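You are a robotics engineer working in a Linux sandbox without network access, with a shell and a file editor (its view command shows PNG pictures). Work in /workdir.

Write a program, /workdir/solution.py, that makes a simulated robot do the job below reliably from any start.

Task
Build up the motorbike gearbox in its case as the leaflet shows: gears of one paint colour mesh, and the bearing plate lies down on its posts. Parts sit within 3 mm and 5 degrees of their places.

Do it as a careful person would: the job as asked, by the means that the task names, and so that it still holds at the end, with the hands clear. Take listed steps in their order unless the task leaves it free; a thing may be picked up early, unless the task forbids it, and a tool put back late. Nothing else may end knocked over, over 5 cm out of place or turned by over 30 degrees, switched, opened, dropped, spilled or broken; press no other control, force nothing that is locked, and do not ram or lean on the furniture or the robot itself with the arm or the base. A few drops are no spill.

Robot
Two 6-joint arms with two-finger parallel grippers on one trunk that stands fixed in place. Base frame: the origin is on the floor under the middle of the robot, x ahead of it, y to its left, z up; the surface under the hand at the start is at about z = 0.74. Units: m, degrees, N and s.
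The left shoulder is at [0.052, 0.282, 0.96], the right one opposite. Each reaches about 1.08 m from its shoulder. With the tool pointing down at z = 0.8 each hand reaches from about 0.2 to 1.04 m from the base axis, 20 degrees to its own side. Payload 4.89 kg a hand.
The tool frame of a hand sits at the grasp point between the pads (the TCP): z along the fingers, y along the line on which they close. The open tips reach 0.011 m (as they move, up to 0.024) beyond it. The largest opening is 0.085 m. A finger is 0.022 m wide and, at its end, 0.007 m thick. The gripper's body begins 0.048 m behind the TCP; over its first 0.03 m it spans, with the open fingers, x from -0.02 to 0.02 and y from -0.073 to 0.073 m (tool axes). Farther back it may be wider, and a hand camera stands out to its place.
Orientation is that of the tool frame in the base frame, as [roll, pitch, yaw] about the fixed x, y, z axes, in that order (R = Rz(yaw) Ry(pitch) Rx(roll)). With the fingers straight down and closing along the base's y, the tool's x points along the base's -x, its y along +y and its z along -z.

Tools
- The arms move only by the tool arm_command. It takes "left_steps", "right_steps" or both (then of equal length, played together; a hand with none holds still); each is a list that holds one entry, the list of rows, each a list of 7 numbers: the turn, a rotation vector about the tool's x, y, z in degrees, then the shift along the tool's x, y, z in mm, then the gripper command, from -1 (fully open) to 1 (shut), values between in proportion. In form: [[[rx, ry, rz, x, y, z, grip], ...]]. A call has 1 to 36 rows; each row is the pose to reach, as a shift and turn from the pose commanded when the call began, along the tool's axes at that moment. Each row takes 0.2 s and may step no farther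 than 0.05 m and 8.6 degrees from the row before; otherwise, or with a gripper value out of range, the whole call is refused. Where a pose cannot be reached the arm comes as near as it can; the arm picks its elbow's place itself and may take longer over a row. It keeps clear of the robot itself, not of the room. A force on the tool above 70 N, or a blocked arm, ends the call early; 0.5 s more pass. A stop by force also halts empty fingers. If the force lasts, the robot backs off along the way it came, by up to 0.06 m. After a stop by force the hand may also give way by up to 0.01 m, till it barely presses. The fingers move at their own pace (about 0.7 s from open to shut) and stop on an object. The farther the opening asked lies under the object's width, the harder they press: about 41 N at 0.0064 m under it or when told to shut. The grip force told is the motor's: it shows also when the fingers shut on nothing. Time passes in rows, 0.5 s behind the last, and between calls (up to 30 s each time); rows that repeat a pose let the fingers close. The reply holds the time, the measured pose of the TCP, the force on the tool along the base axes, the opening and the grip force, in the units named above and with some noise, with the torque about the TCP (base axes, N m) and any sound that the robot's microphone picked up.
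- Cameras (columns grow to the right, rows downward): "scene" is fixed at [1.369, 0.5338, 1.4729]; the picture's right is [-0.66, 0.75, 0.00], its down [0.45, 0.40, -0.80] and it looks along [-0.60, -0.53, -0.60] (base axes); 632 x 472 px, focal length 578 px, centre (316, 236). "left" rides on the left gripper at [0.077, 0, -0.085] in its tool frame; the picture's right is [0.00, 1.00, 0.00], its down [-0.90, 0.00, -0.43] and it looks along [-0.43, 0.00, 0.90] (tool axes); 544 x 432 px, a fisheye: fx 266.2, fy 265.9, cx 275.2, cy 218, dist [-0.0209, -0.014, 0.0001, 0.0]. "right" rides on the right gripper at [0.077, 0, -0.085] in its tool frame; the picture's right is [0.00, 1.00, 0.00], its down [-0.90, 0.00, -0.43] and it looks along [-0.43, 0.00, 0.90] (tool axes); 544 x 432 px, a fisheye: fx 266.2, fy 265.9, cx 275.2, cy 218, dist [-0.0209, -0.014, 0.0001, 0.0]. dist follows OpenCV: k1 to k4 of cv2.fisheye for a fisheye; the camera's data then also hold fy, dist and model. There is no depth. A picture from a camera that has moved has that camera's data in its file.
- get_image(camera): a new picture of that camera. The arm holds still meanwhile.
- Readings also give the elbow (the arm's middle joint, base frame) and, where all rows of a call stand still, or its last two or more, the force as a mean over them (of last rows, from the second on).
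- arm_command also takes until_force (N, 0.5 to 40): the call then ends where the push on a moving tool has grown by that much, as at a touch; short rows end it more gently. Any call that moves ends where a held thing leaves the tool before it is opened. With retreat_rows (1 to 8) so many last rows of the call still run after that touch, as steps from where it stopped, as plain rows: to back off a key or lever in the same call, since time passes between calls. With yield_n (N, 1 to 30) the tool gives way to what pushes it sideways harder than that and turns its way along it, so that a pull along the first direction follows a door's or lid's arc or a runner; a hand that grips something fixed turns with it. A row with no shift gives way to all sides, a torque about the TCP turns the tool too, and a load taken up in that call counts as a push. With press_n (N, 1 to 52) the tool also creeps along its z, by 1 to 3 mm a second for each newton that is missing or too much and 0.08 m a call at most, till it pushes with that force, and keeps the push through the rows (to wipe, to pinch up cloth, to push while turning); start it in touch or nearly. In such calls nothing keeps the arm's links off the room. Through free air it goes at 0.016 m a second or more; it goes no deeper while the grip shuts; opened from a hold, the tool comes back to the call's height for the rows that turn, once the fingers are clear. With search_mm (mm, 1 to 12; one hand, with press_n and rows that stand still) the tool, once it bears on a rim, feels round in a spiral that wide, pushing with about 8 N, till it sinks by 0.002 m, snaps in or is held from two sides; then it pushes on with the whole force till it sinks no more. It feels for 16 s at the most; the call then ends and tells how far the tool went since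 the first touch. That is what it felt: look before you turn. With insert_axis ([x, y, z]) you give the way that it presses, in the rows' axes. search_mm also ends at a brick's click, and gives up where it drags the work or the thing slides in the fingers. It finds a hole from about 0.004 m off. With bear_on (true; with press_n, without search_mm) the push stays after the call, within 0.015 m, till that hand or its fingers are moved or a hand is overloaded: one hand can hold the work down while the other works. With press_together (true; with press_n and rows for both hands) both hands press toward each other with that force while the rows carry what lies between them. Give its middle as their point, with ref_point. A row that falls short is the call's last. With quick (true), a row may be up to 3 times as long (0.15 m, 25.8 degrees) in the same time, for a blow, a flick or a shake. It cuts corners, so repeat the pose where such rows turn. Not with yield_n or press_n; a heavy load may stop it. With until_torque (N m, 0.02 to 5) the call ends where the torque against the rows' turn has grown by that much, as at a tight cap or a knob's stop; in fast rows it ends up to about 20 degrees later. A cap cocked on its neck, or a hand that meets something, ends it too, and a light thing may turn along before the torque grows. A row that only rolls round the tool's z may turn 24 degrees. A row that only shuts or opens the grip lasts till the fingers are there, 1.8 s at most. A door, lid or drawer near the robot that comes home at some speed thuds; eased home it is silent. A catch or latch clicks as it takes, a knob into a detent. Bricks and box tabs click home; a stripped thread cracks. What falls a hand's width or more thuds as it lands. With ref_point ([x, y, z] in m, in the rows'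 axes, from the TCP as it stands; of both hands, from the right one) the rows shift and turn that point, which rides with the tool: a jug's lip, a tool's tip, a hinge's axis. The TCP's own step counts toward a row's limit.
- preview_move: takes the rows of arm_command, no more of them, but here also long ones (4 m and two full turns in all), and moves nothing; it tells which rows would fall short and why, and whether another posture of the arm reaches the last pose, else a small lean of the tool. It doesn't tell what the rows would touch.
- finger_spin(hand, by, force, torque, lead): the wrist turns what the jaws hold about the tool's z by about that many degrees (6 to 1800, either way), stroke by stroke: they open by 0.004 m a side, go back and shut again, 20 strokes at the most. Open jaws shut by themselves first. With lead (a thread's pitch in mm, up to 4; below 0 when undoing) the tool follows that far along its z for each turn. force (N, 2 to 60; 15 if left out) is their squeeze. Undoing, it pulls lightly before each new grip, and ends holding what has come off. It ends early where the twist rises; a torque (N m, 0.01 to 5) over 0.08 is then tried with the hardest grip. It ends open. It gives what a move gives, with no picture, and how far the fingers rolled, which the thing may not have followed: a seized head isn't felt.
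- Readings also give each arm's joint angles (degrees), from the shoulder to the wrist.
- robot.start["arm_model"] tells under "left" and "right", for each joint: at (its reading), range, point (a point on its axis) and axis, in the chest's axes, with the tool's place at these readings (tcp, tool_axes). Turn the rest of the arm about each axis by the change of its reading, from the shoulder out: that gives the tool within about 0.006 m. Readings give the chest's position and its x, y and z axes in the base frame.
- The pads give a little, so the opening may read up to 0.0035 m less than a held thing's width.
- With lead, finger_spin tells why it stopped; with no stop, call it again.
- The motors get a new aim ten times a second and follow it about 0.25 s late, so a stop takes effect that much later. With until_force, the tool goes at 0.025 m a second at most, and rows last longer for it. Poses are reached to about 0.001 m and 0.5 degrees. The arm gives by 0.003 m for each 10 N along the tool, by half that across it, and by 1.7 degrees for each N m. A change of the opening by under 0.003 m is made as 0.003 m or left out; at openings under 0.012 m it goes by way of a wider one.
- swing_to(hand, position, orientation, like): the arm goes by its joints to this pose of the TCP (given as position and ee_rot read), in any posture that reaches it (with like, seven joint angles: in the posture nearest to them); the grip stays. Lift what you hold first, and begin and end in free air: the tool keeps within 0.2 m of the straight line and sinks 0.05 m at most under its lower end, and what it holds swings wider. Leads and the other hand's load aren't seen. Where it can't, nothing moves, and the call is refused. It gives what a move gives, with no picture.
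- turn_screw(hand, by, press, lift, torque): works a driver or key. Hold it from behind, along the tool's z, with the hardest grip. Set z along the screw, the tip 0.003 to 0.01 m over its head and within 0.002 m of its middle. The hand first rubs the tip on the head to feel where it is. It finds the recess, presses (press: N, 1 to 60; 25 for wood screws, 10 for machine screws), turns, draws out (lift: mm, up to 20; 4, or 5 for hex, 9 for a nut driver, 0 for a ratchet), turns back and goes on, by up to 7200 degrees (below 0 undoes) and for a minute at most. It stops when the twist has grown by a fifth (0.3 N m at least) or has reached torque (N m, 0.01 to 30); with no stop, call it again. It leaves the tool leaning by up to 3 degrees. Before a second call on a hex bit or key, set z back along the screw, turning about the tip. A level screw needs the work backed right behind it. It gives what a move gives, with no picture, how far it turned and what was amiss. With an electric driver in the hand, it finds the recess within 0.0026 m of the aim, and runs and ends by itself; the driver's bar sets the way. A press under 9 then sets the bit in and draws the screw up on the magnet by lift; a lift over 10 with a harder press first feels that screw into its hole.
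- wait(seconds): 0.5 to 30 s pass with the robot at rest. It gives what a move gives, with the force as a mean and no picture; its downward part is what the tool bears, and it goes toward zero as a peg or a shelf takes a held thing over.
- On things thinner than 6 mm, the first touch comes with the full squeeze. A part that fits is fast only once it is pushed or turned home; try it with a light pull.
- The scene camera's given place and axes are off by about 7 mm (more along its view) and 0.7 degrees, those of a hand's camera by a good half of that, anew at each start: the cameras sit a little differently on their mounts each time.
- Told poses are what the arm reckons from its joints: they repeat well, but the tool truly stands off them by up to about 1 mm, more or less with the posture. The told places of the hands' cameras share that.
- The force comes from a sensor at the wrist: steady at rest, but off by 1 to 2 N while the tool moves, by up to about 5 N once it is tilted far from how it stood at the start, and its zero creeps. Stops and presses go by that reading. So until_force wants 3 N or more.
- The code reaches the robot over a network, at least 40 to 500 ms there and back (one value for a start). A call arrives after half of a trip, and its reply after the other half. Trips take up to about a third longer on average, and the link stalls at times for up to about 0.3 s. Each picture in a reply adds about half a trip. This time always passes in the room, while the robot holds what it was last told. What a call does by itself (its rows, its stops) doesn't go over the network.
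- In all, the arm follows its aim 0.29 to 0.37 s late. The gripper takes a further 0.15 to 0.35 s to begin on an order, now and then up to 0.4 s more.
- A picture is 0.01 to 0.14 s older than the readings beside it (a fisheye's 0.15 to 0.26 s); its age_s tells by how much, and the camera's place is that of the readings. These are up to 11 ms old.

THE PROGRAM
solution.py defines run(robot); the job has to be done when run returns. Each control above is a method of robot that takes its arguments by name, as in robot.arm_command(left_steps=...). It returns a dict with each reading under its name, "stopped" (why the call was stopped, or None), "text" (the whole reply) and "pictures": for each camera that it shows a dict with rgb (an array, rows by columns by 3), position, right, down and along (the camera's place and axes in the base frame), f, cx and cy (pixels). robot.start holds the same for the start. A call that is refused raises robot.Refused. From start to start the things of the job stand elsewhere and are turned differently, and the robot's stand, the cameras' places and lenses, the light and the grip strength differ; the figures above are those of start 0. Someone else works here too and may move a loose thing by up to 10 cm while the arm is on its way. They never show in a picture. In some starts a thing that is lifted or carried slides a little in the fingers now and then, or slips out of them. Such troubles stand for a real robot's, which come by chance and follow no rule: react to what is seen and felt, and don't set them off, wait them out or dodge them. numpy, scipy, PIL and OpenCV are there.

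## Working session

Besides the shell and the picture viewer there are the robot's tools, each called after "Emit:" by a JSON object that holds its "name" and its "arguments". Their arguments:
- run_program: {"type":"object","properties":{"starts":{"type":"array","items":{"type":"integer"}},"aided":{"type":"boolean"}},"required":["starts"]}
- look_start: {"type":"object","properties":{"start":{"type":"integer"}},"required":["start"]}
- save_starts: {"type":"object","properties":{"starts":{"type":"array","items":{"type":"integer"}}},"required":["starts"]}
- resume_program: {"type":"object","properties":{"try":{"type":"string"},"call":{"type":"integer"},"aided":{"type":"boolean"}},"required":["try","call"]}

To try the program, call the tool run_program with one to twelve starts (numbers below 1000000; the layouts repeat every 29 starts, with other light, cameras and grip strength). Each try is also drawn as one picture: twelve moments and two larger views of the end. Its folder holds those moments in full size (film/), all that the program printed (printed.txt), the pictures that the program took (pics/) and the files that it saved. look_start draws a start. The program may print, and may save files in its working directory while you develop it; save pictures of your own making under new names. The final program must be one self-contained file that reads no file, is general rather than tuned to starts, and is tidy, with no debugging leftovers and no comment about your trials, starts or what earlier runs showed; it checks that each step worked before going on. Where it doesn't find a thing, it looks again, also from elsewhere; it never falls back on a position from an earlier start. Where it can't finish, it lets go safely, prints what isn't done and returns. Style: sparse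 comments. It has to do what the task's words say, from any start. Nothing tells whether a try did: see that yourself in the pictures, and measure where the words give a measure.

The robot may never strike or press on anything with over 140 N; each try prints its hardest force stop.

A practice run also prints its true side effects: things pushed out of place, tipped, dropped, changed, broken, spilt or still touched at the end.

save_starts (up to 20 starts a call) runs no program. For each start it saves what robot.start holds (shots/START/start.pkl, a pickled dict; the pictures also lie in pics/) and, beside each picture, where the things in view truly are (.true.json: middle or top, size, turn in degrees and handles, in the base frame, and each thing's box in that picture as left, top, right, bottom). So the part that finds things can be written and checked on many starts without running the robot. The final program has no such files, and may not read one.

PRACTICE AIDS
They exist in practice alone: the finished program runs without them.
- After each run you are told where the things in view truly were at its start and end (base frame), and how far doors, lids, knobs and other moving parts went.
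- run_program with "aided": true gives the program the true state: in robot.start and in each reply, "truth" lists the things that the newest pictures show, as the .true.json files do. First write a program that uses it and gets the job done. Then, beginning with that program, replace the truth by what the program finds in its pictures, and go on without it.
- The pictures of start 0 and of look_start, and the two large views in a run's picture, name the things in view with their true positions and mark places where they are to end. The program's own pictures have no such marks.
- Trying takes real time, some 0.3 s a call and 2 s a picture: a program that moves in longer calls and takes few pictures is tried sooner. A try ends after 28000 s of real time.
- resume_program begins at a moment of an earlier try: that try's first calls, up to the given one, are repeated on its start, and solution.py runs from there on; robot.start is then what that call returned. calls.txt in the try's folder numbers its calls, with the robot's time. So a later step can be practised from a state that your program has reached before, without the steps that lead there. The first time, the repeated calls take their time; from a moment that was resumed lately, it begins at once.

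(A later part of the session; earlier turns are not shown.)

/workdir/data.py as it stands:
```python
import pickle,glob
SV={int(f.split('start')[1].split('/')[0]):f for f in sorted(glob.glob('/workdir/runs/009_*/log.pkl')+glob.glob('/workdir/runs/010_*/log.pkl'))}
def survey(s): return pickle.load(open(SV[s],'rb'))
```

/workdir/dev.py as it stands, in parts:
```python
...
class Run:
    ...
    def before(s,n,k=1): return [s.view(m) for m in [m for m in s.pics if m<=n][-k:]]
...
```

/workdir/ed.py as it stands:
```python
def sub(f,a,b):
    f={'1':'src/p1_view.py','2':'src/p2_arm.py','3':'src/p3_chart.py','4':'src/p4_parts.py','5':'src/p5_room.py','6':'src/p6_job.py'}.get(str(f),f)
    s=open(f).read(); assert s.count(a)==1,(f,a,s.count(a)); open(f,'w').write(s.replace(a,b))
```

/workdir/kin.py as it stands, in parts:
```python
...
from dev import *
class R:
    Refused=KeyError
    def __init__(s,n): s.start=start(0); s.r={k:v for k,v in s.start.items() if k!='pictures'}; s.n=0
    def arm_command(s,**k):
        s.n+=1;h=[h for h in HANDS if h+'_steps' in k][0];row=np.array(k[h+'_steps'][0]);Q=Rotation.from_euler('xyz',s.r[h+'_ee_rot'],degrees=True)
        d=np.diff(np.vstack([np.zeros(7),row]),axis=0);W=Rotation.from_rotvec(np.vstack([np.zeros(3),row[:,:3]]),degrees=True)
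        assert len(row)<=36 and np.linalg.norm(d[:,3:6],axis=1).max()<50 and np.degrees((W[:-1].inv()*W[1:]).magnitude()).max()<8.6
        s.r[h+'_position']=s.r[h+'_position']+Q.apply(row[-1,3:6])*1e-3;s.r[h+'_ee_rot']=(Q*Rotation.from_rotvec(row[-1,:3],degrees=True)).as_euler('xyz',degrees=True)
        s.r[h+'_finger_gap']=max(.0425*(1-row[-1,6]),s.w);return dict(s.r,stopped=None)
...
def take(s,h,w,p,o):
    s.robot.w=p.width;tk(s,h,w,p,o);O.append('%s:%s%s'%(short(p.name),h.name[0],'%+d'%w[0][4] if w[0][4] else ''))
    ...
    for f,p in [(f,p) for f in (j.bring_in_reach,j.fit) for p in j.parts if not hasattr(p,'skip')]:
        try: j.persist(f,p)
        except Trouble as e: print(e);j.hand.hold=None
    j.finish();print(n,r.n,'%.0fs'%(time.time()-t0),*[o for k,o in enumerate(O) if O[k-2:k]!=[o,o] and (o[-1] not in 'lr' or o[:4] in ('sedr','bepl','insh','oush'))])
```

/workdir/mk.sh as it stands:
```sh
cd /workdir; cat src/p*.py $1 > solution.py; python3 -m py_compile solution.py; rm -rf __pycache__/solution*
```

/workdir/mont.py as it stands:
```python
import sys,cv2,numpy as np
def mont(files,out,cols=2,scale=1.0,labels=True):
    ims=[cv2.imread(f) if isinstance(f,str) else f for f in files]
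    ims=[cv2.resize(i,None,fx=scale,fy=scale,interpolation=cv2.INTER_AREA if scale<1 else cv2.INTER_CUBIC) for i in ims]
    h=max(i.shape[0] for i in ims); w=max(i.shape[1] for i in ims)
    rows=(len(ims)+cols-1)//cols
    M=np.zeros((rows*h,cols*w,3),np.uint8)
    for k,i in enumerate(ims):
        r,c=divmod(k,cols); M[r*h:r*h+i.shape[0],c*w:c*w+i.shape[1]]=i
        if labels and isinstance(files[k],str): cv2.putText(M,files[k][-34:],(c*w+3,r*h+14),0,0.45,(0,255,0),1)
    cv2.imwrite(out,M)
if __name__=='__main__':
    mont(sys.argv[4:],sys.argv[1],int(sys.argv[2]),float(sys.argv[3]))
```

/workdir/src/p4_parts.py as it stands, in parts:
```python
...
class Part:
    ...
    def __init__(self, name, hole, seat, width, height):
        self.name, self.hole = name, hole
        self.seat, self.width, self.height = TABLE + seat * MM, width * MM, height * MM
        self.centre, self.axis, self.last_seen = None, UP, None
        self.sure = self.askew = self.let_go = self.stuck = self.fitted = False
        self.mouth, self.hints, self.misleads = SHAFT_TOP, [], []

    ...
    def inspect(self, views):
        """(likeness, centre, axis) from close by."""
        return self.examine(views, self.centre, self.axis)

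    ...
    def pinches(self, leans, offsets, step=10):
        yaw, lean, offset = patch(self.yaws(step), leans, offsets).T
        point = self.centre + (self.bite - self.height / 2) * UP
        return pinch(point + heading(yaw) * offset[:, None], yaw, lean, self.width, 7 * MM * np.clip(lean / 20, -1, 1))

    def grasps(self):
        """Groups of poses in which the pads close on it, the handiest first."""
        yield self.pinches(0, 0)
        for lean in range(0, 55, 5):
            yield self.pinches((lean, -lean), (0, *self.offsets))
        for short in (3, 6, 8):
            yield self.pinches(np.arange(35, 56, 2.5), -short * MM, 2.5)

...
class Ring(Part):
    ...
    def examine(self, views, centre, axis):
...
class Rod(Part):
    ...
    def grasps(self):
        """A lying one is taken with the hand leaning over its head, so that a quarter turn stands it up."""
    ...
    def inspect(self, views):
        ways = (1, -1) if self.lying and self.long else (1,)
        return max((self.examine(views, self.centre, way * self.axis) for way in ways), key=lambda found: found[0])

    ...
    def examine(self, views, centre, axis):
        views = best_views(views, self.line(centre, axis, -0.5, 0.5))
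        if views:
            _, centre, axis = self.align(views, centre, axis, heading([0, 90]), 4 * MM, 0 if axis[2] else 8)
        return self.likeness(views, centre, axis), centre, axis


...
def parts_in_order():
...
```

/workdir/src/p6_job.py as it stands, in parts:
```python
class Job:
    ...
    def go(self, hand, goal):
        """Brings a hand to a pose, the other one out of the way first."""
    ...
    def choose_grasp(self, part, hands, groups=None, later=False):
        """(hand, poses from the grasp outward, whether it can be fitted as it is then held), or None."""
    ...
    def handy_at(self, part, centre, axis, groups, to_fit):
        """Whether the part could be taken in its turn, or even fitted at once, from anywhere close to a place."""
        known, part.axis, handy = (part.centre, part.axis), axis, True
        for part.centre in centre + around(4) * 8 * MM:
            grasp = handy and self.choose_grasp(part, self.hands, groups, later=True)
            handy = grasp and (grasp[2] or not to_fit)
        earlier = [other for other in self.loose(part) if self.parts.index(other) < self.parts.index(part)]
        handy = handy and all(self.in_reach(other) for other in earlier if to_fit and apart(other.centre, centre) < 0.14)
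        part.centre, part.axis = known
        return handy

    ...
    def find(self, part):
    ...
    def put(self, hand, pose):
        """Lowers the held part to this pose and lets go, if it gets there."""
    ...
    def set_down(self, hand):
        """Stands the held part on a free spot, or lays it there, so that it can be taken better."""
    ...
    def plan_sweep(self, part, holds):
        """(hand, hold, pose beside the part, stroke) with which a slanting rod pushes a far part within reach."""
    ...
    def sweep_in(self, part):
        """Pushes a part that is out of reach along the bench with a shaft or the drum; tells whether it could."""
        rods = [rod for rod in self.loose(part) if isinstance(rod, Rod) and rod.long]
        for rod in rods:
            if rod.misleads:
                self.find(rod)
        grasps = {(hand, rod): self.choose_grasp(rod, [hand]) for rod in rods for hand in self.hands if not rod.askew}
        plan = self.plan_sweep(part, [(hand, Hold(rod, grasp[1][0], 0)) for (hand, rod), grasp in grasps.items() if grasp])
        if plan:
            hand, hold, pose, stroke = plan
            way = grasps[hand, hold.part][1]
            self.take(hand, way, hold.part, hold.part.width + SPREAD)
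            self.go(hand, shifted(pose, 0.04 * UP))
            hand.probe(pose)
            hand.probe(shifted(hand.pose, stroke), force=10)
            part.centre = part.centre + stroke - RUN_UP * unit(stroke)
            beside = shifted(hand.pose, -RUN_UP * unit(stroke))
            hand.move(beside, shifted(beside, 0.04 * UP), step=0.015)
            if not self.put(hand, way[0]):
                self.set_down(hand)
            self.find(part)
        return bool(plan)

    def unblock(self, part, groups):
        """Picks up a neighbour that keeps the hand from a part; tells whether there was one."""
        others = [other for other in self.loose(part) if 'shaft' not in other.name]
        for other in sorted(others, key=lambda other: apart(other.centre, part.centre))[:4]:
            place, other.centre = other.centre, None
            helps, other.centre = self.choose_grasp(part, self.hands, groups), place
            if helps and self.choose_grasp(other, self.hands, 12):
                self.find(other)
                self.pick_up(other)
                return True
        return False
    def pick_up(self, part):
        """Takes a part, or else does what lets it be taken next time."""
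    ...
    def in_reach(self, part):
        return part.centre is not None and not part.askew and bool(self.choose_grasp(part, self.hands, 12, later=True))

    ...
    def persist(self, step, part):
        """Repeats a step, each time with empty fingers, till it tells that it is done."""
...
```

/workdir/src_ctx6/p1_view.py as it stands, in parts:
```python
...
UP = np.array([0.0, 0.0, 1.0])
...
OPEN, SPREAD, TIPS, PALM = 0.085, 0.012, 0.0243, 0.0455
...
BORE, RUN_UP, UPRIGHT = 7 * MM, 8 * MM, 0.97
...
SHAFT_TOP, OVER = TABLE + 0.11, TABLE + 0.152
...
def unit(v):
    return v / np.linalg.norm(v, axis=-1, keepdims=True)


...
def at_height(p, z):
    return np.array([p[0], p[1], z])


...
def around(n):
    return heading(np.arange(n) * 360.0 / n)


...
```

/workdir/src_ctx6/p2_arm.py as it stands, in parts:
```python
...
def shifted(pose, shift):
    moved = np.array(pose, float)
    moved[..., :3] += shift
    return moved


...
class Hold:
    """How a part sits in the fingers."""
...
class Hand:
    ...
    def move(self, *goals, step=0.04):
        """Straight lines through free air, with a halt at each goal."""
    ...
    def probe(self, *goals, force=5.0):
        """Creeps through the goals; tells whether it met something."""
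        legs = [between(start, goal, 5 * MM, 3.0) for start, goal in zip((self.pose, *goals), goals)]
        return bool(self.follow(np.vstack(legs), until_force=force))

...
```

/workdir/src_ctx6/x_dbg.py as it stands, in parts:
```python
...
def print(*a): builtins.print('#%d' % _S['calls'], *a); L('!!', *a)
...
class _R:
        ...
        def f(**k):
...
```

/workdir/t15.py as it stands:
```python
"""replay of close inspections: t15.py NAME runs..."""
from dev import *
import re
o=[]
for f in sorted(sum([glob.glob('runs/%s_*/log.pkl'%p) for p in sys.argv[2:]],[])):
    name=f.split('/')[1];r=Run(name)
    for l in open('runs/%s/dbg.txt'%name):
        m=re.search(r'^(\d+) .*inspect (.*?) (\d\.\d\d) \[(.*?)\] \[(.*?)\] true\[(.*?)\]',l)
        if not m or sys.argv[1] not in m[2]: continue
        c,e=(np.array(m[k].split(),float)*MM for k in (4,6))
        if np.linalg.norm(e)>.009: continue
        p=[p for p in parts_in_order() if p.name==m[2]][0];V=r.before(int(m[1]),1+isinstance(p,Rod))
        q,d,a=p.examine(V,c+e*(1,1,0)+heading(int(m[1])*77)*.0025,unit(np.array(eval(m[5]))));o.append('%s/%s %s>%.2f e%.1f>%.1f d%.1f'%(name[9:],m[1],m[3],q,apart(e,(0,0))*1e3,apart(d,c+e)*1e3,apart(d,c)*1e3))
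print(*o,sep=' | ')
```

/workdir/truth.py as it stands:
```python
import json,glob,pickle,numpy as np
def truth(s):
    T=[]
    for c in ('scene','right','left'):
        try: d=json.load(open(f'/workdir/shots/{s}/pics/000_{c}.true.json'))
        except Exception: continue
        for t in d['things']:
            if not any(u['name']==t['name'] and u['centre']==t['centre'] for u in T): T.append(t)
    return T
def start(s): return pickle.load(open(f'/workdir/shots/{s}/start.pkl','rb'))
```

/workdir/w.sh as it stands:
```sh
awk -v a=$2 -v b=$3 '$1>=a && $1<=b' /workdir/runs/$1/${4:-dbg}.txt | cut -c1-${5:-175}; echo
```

```bash
cd /workdir && python3 - <<'E'
from ed import sub
sub(6,'''        grasps = {(hand, rod): self.choose_grasp(rod, [hand]) for rod in rods for hand in self.hands if not rod.askew}
        plan = self.plan_sweep(part, [(hand, Hold(rod, grasp[1][0], 0)) for (hand, rod), grasp in grasps.items() if grasp])
        if plan:
            hand, hold, pose, stroke = plan
            way = grasps[hand, hold.part][1]
            self.take(hand, way, hold.part, hold.part.width + SPREAD)
            self.go(hand, shifted(pose, 0.04 * UP))
            hand.probe(pose)
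            hand.probe(shifted(hand.pose, stroke), force=10)
            part.centre = part.centre + stroke - RUN_UP * unit(stroke)
            beside = shifted(hand.pose, -RUN_UP * unit(stroke))
            hand.move(beside, shifted(beside, 0.04 * UP), step=0.015)
            if not self.put(hand, way[0]):
                self.set_down(hand)
            self.find(part)
        return bool(plan)
''','''        grasps = {(hand, rod): self.choose_grasp(rod, [hand]) for rod in rods for hand in self.hands if not rod.askew}
        plan = self.plan_sweep(part, [(hand, Hold(rod, grasp[1][0], 0)) for (hand, rod), grasp in grasps.items() if grasp])
        if plan is None:
            return self.hand_over(part, [rod for rod in rods if self.in_reach(rod) and not rod.lying])
        hand, hold, pose, stroke = plan
        way = grasps[hand, hold.part][1]
        self.take(hand, way, hold.part, hold.part.width + SPREAD)
        self.go(hand, shifted(pose, 0.04 * UP))
        hand.probe(pose)
        hand.probe(shifted(hand.pose, stroke), force=10)
        part.centre = part.centre + stroke - RUN_UP * unit(stroke)
        beside = shifted(hand.pose, -RUN_UP * unit(stroke))
        hand.move(beside, shifted(beside, 0.04 * UP), step=0.015)
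        if not self.put(hand, way[0]):
            self.set_down(hand)
        self.find(part)
        return True

    def hand_over(self, part, rods):
        """Picks up a rod for the hand that could sweep a part in with it; tells whether there was one."""
        plan = self.plan_sweep(part, [(hand, Hold(rod, rod.pinches(0, 0)[0], 0)) for rod in rods for hand in self.hands])
        if plan:
            hand, rod = plan[0], plan[1].part
            rod.takers = [hand]
            self.pick_up(rod)
        return bool(plan)
''')
sub(6,"grasp = handy and self.choose_grasp(part, self.hands, groups, later=True)","grasp = handy and self.choose_grasp(part, part.takers or self.hands, groups, later=True)")
sub(4,"self.mouth, self.hints, self.misleads = SHAFT_TOP, [], []","self.mouth, self.hints, self.misleads, self.takers = SHAFT_TOP, [], [], []")
sub('kin.py',"        try: j.persist(f,p)\n","        if MOVE and f==j.fit and p is j.parts[int(MOVE[0])]: p.centre=at_height(MOVE[1:],p.centre[2])\n        try: j.persist(f,p)\n")
sub('kin.py',"class R:","import os;MOVE=[float(x) for x in os.environ.get('MOVE','').split()]\nclass R:")
E
MOVE="5 1.048 -.1735" python3 kin.py 12 & python3 t15.py "put shaft" 029 033 | tr '|' '\n' | awk '{split($2,a,">"); if (a[1]-a[2]>0.04) print}';  python3 t15.py "dowel" 025 029 | tr '|' '\n' | awk '{split($2,a,">"); if (a[1]-a[2]>0.04) print}'; wait
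```

```text
 50/426 0.38>0.04 e1.7>3.0 d4.7 
12 356 24s insh:l oush:l whouge:r+5 <NO SWEEP yeinge> <sweep yeinge 143@100 yaw9 lean45> sedr:r+40 <sweep yeinge 143@100 yaw9 lean45> sedr:r yeinge:l+45 cado:r+10 cado:r-10 sedr:r bepl:r
```

```bash
cd /workdir && python3 - <<'E'
from ed import sub
sub(4,'''        ways = (1, -1) if self.lying and self.long else (1,)
        return max((self.examine(views, self.centre, way * self.axis) for way in ways), key=lambda found: found[0])
''','''        axes = [self.axis, -self.axis][:1 + self.long] if self.lying else [UP]
        found = [self.examine(views, self.centre, axis) for axis in axes]
        if 'shaft' in self.name and not self.lying and found[0][0] < self.least_likeness[0]:
            leaning = [self.examine(views, self.centre, axis) for axis in unit(UP + 0.1 * around(8))]
            found += [(0.85 * likeness, centre, axis) for likeness, centre, axis in leaning]
        return max(found, key=lambda f: f[0])
''')
E
cat > t19.py <<'E'
from dev import *
r=Run('029_start50');p=parts_in_order()[1]
for n,c in((404,[.7979,.0126,.795]),(415,[.7886,.0112,.795]),(426,[.7847,.0109,.789])):
    p.centre=np.array(c);t=time.time();print(p.inspect(r.before(n,2)),time.time()-t)
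r=Run('033_start91');p=parts_in_order()[0]
for n,c,a in((102,[.8511,.1344,.748],[-.98,.21,0]),(181,[.7181,.0128,.789],UP),(188,[.7175,.0131,.789],[0,0,1]),(202,[.7234,.0161,.789],UP),(229,[.9036,.0458,.795],UP),(225,[.5662,.1555,.748],[.93,-.37,0])):
    p.centre=np.array(c);p.axis=unit(np.array(a));print(p.inspect(r.before(n,2)))
E
python3 t19.py
```

```text
(np.float64(0.0), array([0.792, 0.014, 0.795]), array([0., 0., 1.])) 0.2377305030822754
(np.float64(0.5306345850229263), array([0.785, 0.011, 0.795]), array([-0.1  ,  0.   ,  0.995])) 0.22970938682556152
(np.float64(0.458394368737936), array([0.786, 0.013, 0.789]), array([-0.07 , -0.07 ,  0.995])) 0.23077797889709473
(np.float64(0.0), array([0.851, 0.135, 0.748]), array([-0.978,  0.21 ,  0.   ]))
(np.float64(0.2724507335159514), array([0.724, 0.016, 0.789]), array([0., 0., 1.]))
(np.float64(0.2569955552419773), array([0.716, 0.013, 0.789]), array([0., 0., 1.]))
(np.float64(0.2523592495256), array([0.722, 0.019, 0.789]), array([0., 0., 1.]))
(np.float64(0.30984261407022445), array([0.904, 0.051, 0.795]), array([-0.07 ,  0.07 ,  0.995]))
(np.float64(0.0), array([0.566, 0.155, 0.748]), array([ 0.929, -0.37 ,  0.   ]))
```

```bash
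cd /workdir && python3 - <<'E'
from ed import sub
sub(4,"(0.33, 0.3) if","(0.36, 0.31) if")
sub(6,"for _ in range(12):","for _ in range(16):")
E
sh mk.sh src/x_dbg.py
```

```text
(no output)
```

Emit:
{"name": "run_program", "arguments": {"starts": [100,101,102,104,105,106,99], "aided": true}}

```text
start 100: the program ran to its end; ended at 887 s after 419 calls; force stops 0; side effects: none; picture: runs/034_start100/film.png
truly, at the start (base frame, m): input shaft middle [0.868, -0.216, 0.795], turned -95.0 degrees; output shaft middle [0.813, -0.212, 0.795], turned -95.0 degrees; selector drum middle [0.83, -0.293, 0.789], turned -102.0 degrees; first input gear middle [0.532, 0.089, 0.746], turned -60.0 degrees; first output gear middle [0.852, 0.12, 0.746], turned 69.0 degrees; second input gear middle [0.652, 0.23, 0.746], turned 178.0 degrees; second output gear middle [0.738, 0.21, 0.746], turned -116.0 degrees; third input gear middle [0.641, 0.125, 0.746], turned -166.0 degrees; third output gear middle [0.63, -0.069, 0.746], turned 80.0 degrees; fourth input gear middle [0.895, -0.049, 0.746], turned 31.0 degrees; fourth output gear middle [0.545, 0.175, 0.746], turned -52.0 degrees; thrust collar middle [0.622, 0.019, 0.745], turned 143.0 degrees; case dowel middle [0.637, 0.068, 0.753], turned -44.0 degrees; thrust collar middle [0.585, 0.101, 0.745], turned -18.0 degrees; case dowel middle [0.706, -0.099, 0.759], turned -40.0 degrees; bearing plate middle [0.521, -0.112, 0.745], turned 102.0 degrees
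truly, at the end (base frame, m): input shaft middle [0.762, -0.017, 0.801], turned 22.0 degrees; output shaft middle [0.766, -0.058, 0.801], turned -99.0 degrees; selector drum middle [0.757, 0.029, 0.801], turned -106.0 degrees; first input gear middle [0.762, -0.017, 0.783], turned -34.0 degrees; first output gear middle [0.767, -0.058, 0.783], turned -18.0 degrees; second input gear middle [0.761, -0.017, 0.794], turned 174.0 degrees; second output gear middle [0.767, -0.058, 0.795], turned -121.0 degrees; third input gear middle [0.762, -0.017, 0.806], turned -158.0 degrees; third output gear middle [0.766, -0.058, 0.806], turned 78.0 degrees; fourth input gear middle [0.762, -0.017, 0.818], turned -52.0 degrees; fourth output gear middle [0.766, -0.058, 0.818], turned -56.0 degrees; thrust collar middle [0.761, -0.017, 0.829], turned 138.0 degrees; case dowel middle [0.772, -0.107, 0.837], turned -48.0 degrees; thrust collar middle [0.767, -0.058, 0.829], turned -22.0 degrees; case dowel middle [0.753, 0.06, 0.837], turned -135.0 degrees; bearing plate middle [0.763, -0.024, 0.841], turned -84.0 degrees
#419 The gearbox is built up.

start 101: the program ran to its end; ended at 877 s after 417 calls; force stops 0; side effects: none; picture: runs/034_start101/film.png
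truly, at the start (base frame, m): input shaft middle [0.733, -0.235, 0.795], turned -94.0 degrees; output shaft middle [0.679, -0.231, 0.795], turned -94.0 degrees; selector drum middle [0.588, -0.156, 0.795], turned -138.0 degrees; first input gear middle [0.775, 0.027, 0.746], turned 117.0 degrees; first output gear middle [0.716, 0.18, 0.746], turned -96.0 degrees; second input gear middle [0.533, 0.234, 0.746], turned 141.0 degrees; second output gear middle [0.462, -0.015, 0.746], turned 13.0 degrees; third input gear middle [0.905, 0.103, 0.746], turned 111.0 degrees; third output gear middle [0.617, 0.13, 0.746], turned 2.0 degrees; fourth input gear middle [0.898, 0.221, 0.746], turned 66.0 degrees; fourth output gear middle [0.742, 0.088, 0.746], turned -174.0 degrees; thrust collar middle [0.541, 0.001, 0.745], turned 13.0 degrees; case dowel middle [0.426, -0.14, 0.753], turned 64.0 degrees; thrust collar middle [0.433, 0.053, 0.745], turned -22.0 degrees; case dowel middle [0.784, -0.182, 0.753], turned 17.0 degrees; bearing plate middle [0.562, -0.358, 0.745], turned -131.0 degrees
truly, at the end (base frame, m): input shaft middle [0.657, -0.051, 0.801], turned 12.0 degrees; output shaft middle [0.654, -0.092, 0.801], turned -99.0 degrees; selector drum middle [0.66, -0.005, 0.801], turned -142.0 degrees; first output gear middle [0.654, -0.093, 0.783], turned -110.0 degrees; second output gear middle [0.653, -0.093, 0.795], turned 11.0 degrees; third output gear middle [0.654, -0.092, 0.806], turned -2.0 degrees; fourth input gear middle [0.657, -0.051, 0.818], turned 51.0 degrees; fourth output gear middle [0.653, -0.092, 0.818], turned -178.0 degrees; thrust collar middle [0.657, -0.051, 0.829], turned 12.0 degrees; case dowel middle [0.65, -0.141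, 0.837], turned 55.0 degrees; thrust collar middle [0.654, -0.092, 0.829], turned -23.0 degrees; case dowel middle [0.663, 0.027, 0.837], turned -78.0 degrees; bearing plate middle [0.657, -0.057, 0.841], turned -94.0 degrees; mailer leaflet middle [0.489, -0.781, 0.873], turned 86.0 degrees; wheel spacer middle [0.577, 0.501, 0.747], turned -94.0 degrees; distance sleeve middle [0.582, 0.571, 0.745], turned -94.0 degrees
truly, parts that move: blue mailer right lid wing turns from 90 (shut) to 0 (open) degrees: 0 at the start, 0 to 0 on the way, 0 at the end
#417 The gearbox is built up.

start 102: the program ran to its end; ended at 832 s after 421 calls; force stops 0; side effects: none; picture: runs/034_start102/film.png
truly, at the start (base frame, m): input shaft middle [0.805, -0.008, 0.795], turned -77.0 degrees; output shaft middle [0.751, -0.02, 0.795], turned -77.0 degrees; selector drum middle [0.695, 0.323, 0.789], turned -148.0 degrees; first input gear middle [0.495, 0.274, 0.746], turned 5.0 degrees; first output gear middle [0.809, 0.173, 0.746], turned -16.0 degrees; second input gear middle [0.46, 0.323, 0.746], turned 127.0 degrees; second output gear middle [0.79, 0.284, 0.746], turned 159.0 degrees; third input gear middle [0.619, 0.363, 0.746], turned 90.0 degrees; third output gear middle [0.453, 0.146, 0.746], turned -29.0 degrees; fourth input gear middle [0.469, -0.009, 0.746], turned 15.0 degrees; fourth output gear middle [0.534, 0.051, 0.746], turned 161.0 degrees; thrust collar middle [0.806, 0.052, 0.745], turned -132.0 degrees; case dowel middle [0.846, -0.201, 0.753], turned -77.0 degrees; thrust collar middle [0.863, -0.083, 0.745], turned -149.0 degrees; case dowel middle [0.573, 0.198, 0.753], turned 166.0 degrees; bearing plate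 middle [0.599, -0.164, 0.745], turned 158.0 degrees
truly, at the end (base frame, m): input shaft middle [0.681, 0.131, 0.801], turned 60.0 degrees; output shaft middle [0.685, 0.09, 0.801], turned -80.0 degrees; selector drum middle [0.675, 0.177, 0.801], turned 130.0 degrees; first output gear middle [0.685, 0.09, 0.783], turned -99.0 degrees; second output gear middle [0.685, 0.09, 0.795], turned 156.0 degrees; third input gear middle [0.681, 0.131, 0.806], turned 87.0 degrees; third output gear middle [0.685, 0.09, 0.806], turned -31.0 degrees; fourth input gear middle [0.68, 0.131, 0.818], turned 11.0 degrees; fourth output gear middle [0.685, 0.09, 0.818], turned 158.0 degrees; case dowel middle [0.691, 0.041, 0.837], turned -78.0 degrees; bearing plate middle [0.681, 0.125, 0.841], turned -83.0 degrees; mailer leaflet middle [0.655, -0.617, 0.873], turned 97.0 degrees; sprocket nut middle [0.504, 0.553, 0.745], turned -173.0 degrees; sprocket nut middle [0.51, 0.501, 0.745], turned -173.0 degrees; wheel spacer middle [0.497, 0.658, 0.747], turned -83.0 degrees; sprocket nut middle [0.557, 0.533, 0.745], turned -173.0 degrees
#421 The gearbox is built up.

start 104: the program ran to its end; ended at 957 s after 478 calls; force stops 0; side effects: none; picture: runs/034_start104/film.png
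truly, at the start (base frame, m): input shaft middle [0.828, -0.119, 0.795], turned -92.0 degrees; output shaft middle [0.773, -0.118, 0.795], turned -92.0 degrees; selector drum middle [0.57, 0.019, 0.789], turned -73.0 degrees; first input gear middle [0.599, 0.259, 0.746], turned -160.0 degrees; first output gear middle [0.788, 0.265, 0.746], turned -156.0 degrees; second input gear middle [0.523, 0.27, 0.746], turned -105.0 degrees; second output gear middle [0.87, 0.135, 0.746], turned -153.0 degrees; third input gear middle [0.86, -0.018, 0.746], turned 8.0 degrees; third output gear middle [0.484, 0.087, 0.746], turned -93.0 degrees; fourth input gear middle [0.67, 0.333, 0.746], turned 31.0 degrees; fourth output gear middle [0.893, 0.318, 0.746], turned 10.0 degrees; thrust collar middle [0.577, 0.098, 0.745], turned -9.0 degrees; case dowel middle [0.472, -0.018, 0.753], turned 148.0 degrees; thrust collar middle [0.627, 0.179, 0.745], turned -88.0 degrees; case dowel middle [0.467, -0.08, 0.753], turned -16.0 degrees; bearing plate middle [0.658, -0.298, 0.745], turned -92.0 degrees
truly, at the end (base frame, m): input shaft middle [0.723, 0.059, 0.801], turned 14.0 degrees; output shaft middle [0.721, 0.017, 0.801], turned -95.0 degrees; selector drum middle [0.725, 0.105, 0.801], turned -77.0 degrees; first input gear middle [0.723, 0.058, 0.783], turned -164.0 degrees; first output gear middle [0.721, 0.018, 0.783], turned 112.0 degrees; second input gear middle [0.723, 0.059, 0.794], turned 48.0 degrees; second output gear middle [0.721, 0.018, 0.795], turned -158.0 degrees; third input gear middle [0.723, 0.058, 0.806], turned 4.0 degrees; third output gear middle [0.721, 0.017, 0.806], turned 72.0 degrees; fourth input gear middle [0.723, 0.059, 0.818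], turned 28.0 degrees; fourth output gear middle [0.721, 0.017, 0.818], turned 7.0 degrees; case dowel middle [0.727, 0.137, 0.837], turned -38.0 degrees; bearing plate middle [0.723, 0.053, 0.841], turned -93.0 degrees; mailer leaflet middle [0.567, -0.674, 0.873], turned 87.0 degrees; sprocket nut middle [0.623, 0.505, 0.745], turned 177.0 degrees
#187 Trying again: the yellow input gear slipped out of the fingers.
#222 Trying again: the fingers did not get the red output gear.
#360 Trying again: the case dowel slipped out of the fingers.
#478 The gearbox is built up.

start 105: the program ran to its end; ended at 1162 s after 522 calls; force stops 0; side effects: none; picture: runs/034_start105/film.png
truly, at the start (base frame, m): input shaft middle [0.693, 0.106, 0.795], turned 87.0 degrees; output shaft middle [0.748, 0.103, 0.795], turned 87.0 degrees; selector drum middle [0.663, -0.009, 0.789], turned 71.0 degrees; first input gear middle [0.904, -0.361, 0.746], turned 3.0 degrees; first output gear middle [0.874, -0.225, 0.746], turned -2.0 degrees; second input gear middle [0.917, 0.009, 0.746], turned 80.0 degrees; second output gear middle [0.667, -0.085, 0.746], turned -50.0 degrees; third input gear middle [0.774, -0.31, 0.746], turned -80.0 degrees; third output gear middle [0.998, -0.052, 0.746], turned 56.0 degrees; fourth input gear middle [0.732, -0.245, 0.746], turned -98.0 degrees; fourth output gear middle [0.953, -0.224, 0.746], turned -106.0 degrees; thrust collar middle [0.881, 0.24, 0.745], turned -2.0 degrees; case dowel middle [0.872, -0.074, 0.745], turned 92.0 degrees; thrust collar middle [0.928, -0.132, 0.745], turned 59.0 degrees; case dowel middle [0.681, -0.169, 0.753], turned -13.0 degrees; bearing plate middle [0.703, 0.274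, 0.745], turned 113.0 degrees
truly, at the end (base frame, m): output shaft middle [0.787, -0.033, 0.801], turned 88.0 degrees; selector drum middle [0.789, -0.12, 0.801], turned 72.0 degrees; first input gear middle [0.788, -0.074, 0.783], turned 4.0 degrees; first output gear middle [0.787, -0.033, 0.783], turned -31.0 degrees; second input gear middle [0.788, -0.074, 0.794], turned -169.0 degrees; second output gear middle [0.786, -0.033, 0.795], turned -79.0 degrees; third input gear middle [0.788, -0.074, 0.806], turned -98.0 degrees; third output gear middle [0.787, -0.032, 0.806], turned 118.0 degrees; fourth input gear middle [0.788, -0.074, 0.818], turned -98.0 degrees; fourth output gear middle [0.787, -0.033, 0.818], turned -59.0 degrees; case dowel middle [0.786, 0.016, 0.837], turned 144.0 degrees; bearing plate middle [0.788, -0.067, 0.841], turned 92.0 degrees; hub leaflet middle [0.516, -0.662, 0.873], turned 92.0 degrees; blue mailer front wall middle [0.411, 0.556, 0.741], turned to 0.0 degrees (shut 90.0, open 0.0); blue mailer middle [0.496, 0.558, 0.741], turned -88.0 degrees; blue mailer left front ear middle [0.409, 0.671, 0.741], turned to -0.0 degrees (shut 90.0, open 0.0)
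truly, parts that move: blue mailer front wall turns from 90 (shut) to 0 (open) degrees: 0 at the start, 0 to 0 on the way, 0 at the end; blue mailer left front ear turns from 90 (shut) to 0 (open) degrees: -0 at the start, -0 to -0 on the way, -0 at the end
#522 The gearbox is built up.

start 106: the program ran to its end; ended at 1137 s after 521 calls; force stops 0; side effects: none; picture: runs/034_start106/film.png
truly, at the start (base frame, m): input shaft middle [0.798, -0.116, 0.795], turned -81.0 degrees; output shaft middle [0.743, -0.125, 0.795], turned -81.0 degrees; selector drum middle [0.87, -0.113, 0.789], turned -105.0 degrees; first input gear middle [0.509, 0.066, 0.746], turned -60.0 degrees; first output gear middle [0.758, 0.275, 0.746], turned -100.0 degrees; second input gear middle [0.931, 0.327, 0.746], turned 135.0 degrees; second output gear middle [0.879, 0.132, 0.746], turned 125.0 degrees; third input gear middle [0.84, 0.233, 0.746], turned -88.0 degrees; third output gear middle [0.655, 0.335, 0.746], turned 94.0 degrees; fourth input gear middle [0.533, 0.318, 0.746], turned -68.0 degrees; fourth output gear middle [0.527, 0.189, 0.746], turned 110.0 degrees; thrust collar middle [0.695, 0.188, 0.745], turned 161.0 degrees; case dowel middle [0.685, -0.055, 0.759], turned -43.0 degrees; thrust collar middle [0.859, -0.015, 0.745], turned 27.0 degrees; case dowel middle [0.515, 0.021, 0.753], turned -55.0 degrees; bearing plate middle [0.662, -0.334, 0.745], turned -17.0 degrees
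truly, at the end (base frame, m): input shaft middle [0.74, 0.042, 0.801], turned -169.0 degrees; output shaft middle [0.741, 0.001, 0.801], turned -80.0 degrees; selector drum middle [0.738, 0.088, 0.801], turned 168.0 degrees; first output gear middle [0.741, 0.001, 0.783], turned 172.0 degrees; second output gear middle [0.741, 0.001, 0.795], turned 128.0 degrees; third input gear middle [0.74, 0.042, 0.806], turned -86.0 degrees; third output gear middle [0.741, 0.001, 0.806], turned 95.0 degrees; fourth input gear middle [0.74, 0.041, 0.818], turned -67.0 degrees; fourth output gear middle [0.741, 0.001, 0.818], turned 111.0 degrees; thrust collar middle [0.741, 0.001, 0.829], turned 164.0 degrees; case dowel middle [0.743, -0.048, 0.837], turned -126.0 degrees; thrust collar middle [0.74, 0.042, 0.829], turned 28.0 degrees; case dowel middle [0.737, 0.12, 0.837], turned -52.0 degrees; bearing plate middle [0.74, 0.036, 0.841], turned -88.0 degrees; mailer leaflet middle [0.655, -0.702, 0.873], turned 92.0 degrees; wheel spacer middle [0.599, 0.582, 0.747], turned -88.0 degrees
#521 The gearbox is built up.

start 99: the program ran to its end; ended at 1067 s after 543 calls; force stops 0; side effects: none; picture: runs/034_start99/film.png
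truly, at the start (base frame, m): input shaft middle [0.639, 0.075, 0.795], turned 85.0 degrees; output shaft middle [0.694, 0.071, 0.795], turned 85.0 degrees; selector drum middle [0.931, 0.092, 0.789], turned -15.0 degrees; first input gear middle [0.868, -0.263, 0.746], turned -100.0 degrees; first output gear middle [0.924, -0.453, 0.746], turned -106.0 degrees; second input gear middle [0.958, -0.184, 0.746], turned -29.0 degrees; second output gear middle [0.589, -0.002, 0.746], turned -48.0 degrees; third input gear middle [0.703, -0.368, 0.746], turned 142.0 degrees; third output gear middle [0.581, -0.271, 0.746], turned 96.0 degrees; fourth input gear middle [0.855, -0.033, 0.746], turned 95.0 degrees; fourth output gear middle [0.56, -0.127, 0.746], turned -27.0 degrees; thrust collar middle [0.834, -0.306, 0.745], turned 175.0 degrees; case dowel middle [0.92, -0.078, 0.753], turned 75.0 degrees; thrust collar middle [0.694, -0.276, 0.745], turned 31.0 degrees; case dowel middle [0.664, -0.095, 0.759], turned 56.0 degrees; bearing plate middle [0.731, 0.154, 0.745], turned 166.0 degrees
truly, at the end (base frame, m): input shaft middle [0.722, -0.118, 0.801], turned 171.0 degrees; output shaft middle [0.724, -0.077, 0.801], turned 82.0 degrees; selector drum middle [0.719, -0.164, 0.801], turned -108.0 degrees; first input gear middle [0.722, -0.117, 0.783], turned -103.0 degrees; first output gear middle [0.724, -0.077, 0.783], turned -21.0 degrees; second input gear middle [0.722, -0.118, 0.794], turned -43.0 degrees; second output gear middle [0.724, -0.076, 0.795], turned -55.0 degrees; third input gear middle [0.721, -0.117, 0.806], turned -131.0 degrees; third output gear middle [0.724, -0.076, 0.806], turned 150.0 degrees; fourth input gear middle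 [0.722, -0.118, 0.818], turned -178.0 degrees; fourth output gear middle [0.724, -0.077, 0.818], turned -61.0 degrees; thrust collar middle [0.724, -0.077, 0.829], turned 27.0 degrees; case dowel middle [0.727, -0.028, 0.837], turned 143.0 degrees; bearing plate middle [0.722, -0.111, 0.841], turned 87.0 degrees; hub leaflet middle [0.4, -0.68, 0.873], turned 87.0 degrees; blue mailer front wall middle [0.4, 0.542, 0.741], turned to 0.0 degrees (shut 90.0, open 0.0)
truly, parts that move: blue mailer front wall turns from 90 (shut) to 0 (open) degrees: 0 at the start, 0 to 0 on the way, 0 at the end
#198 Trying again: the yellow input gear slipped out of the fingers.
#213 Trying again: the yellow input gear slipped out of the fingers.
#248 Trying again: the red output gear slipped out of the fingers.
#543 The gearbox is built up.
```

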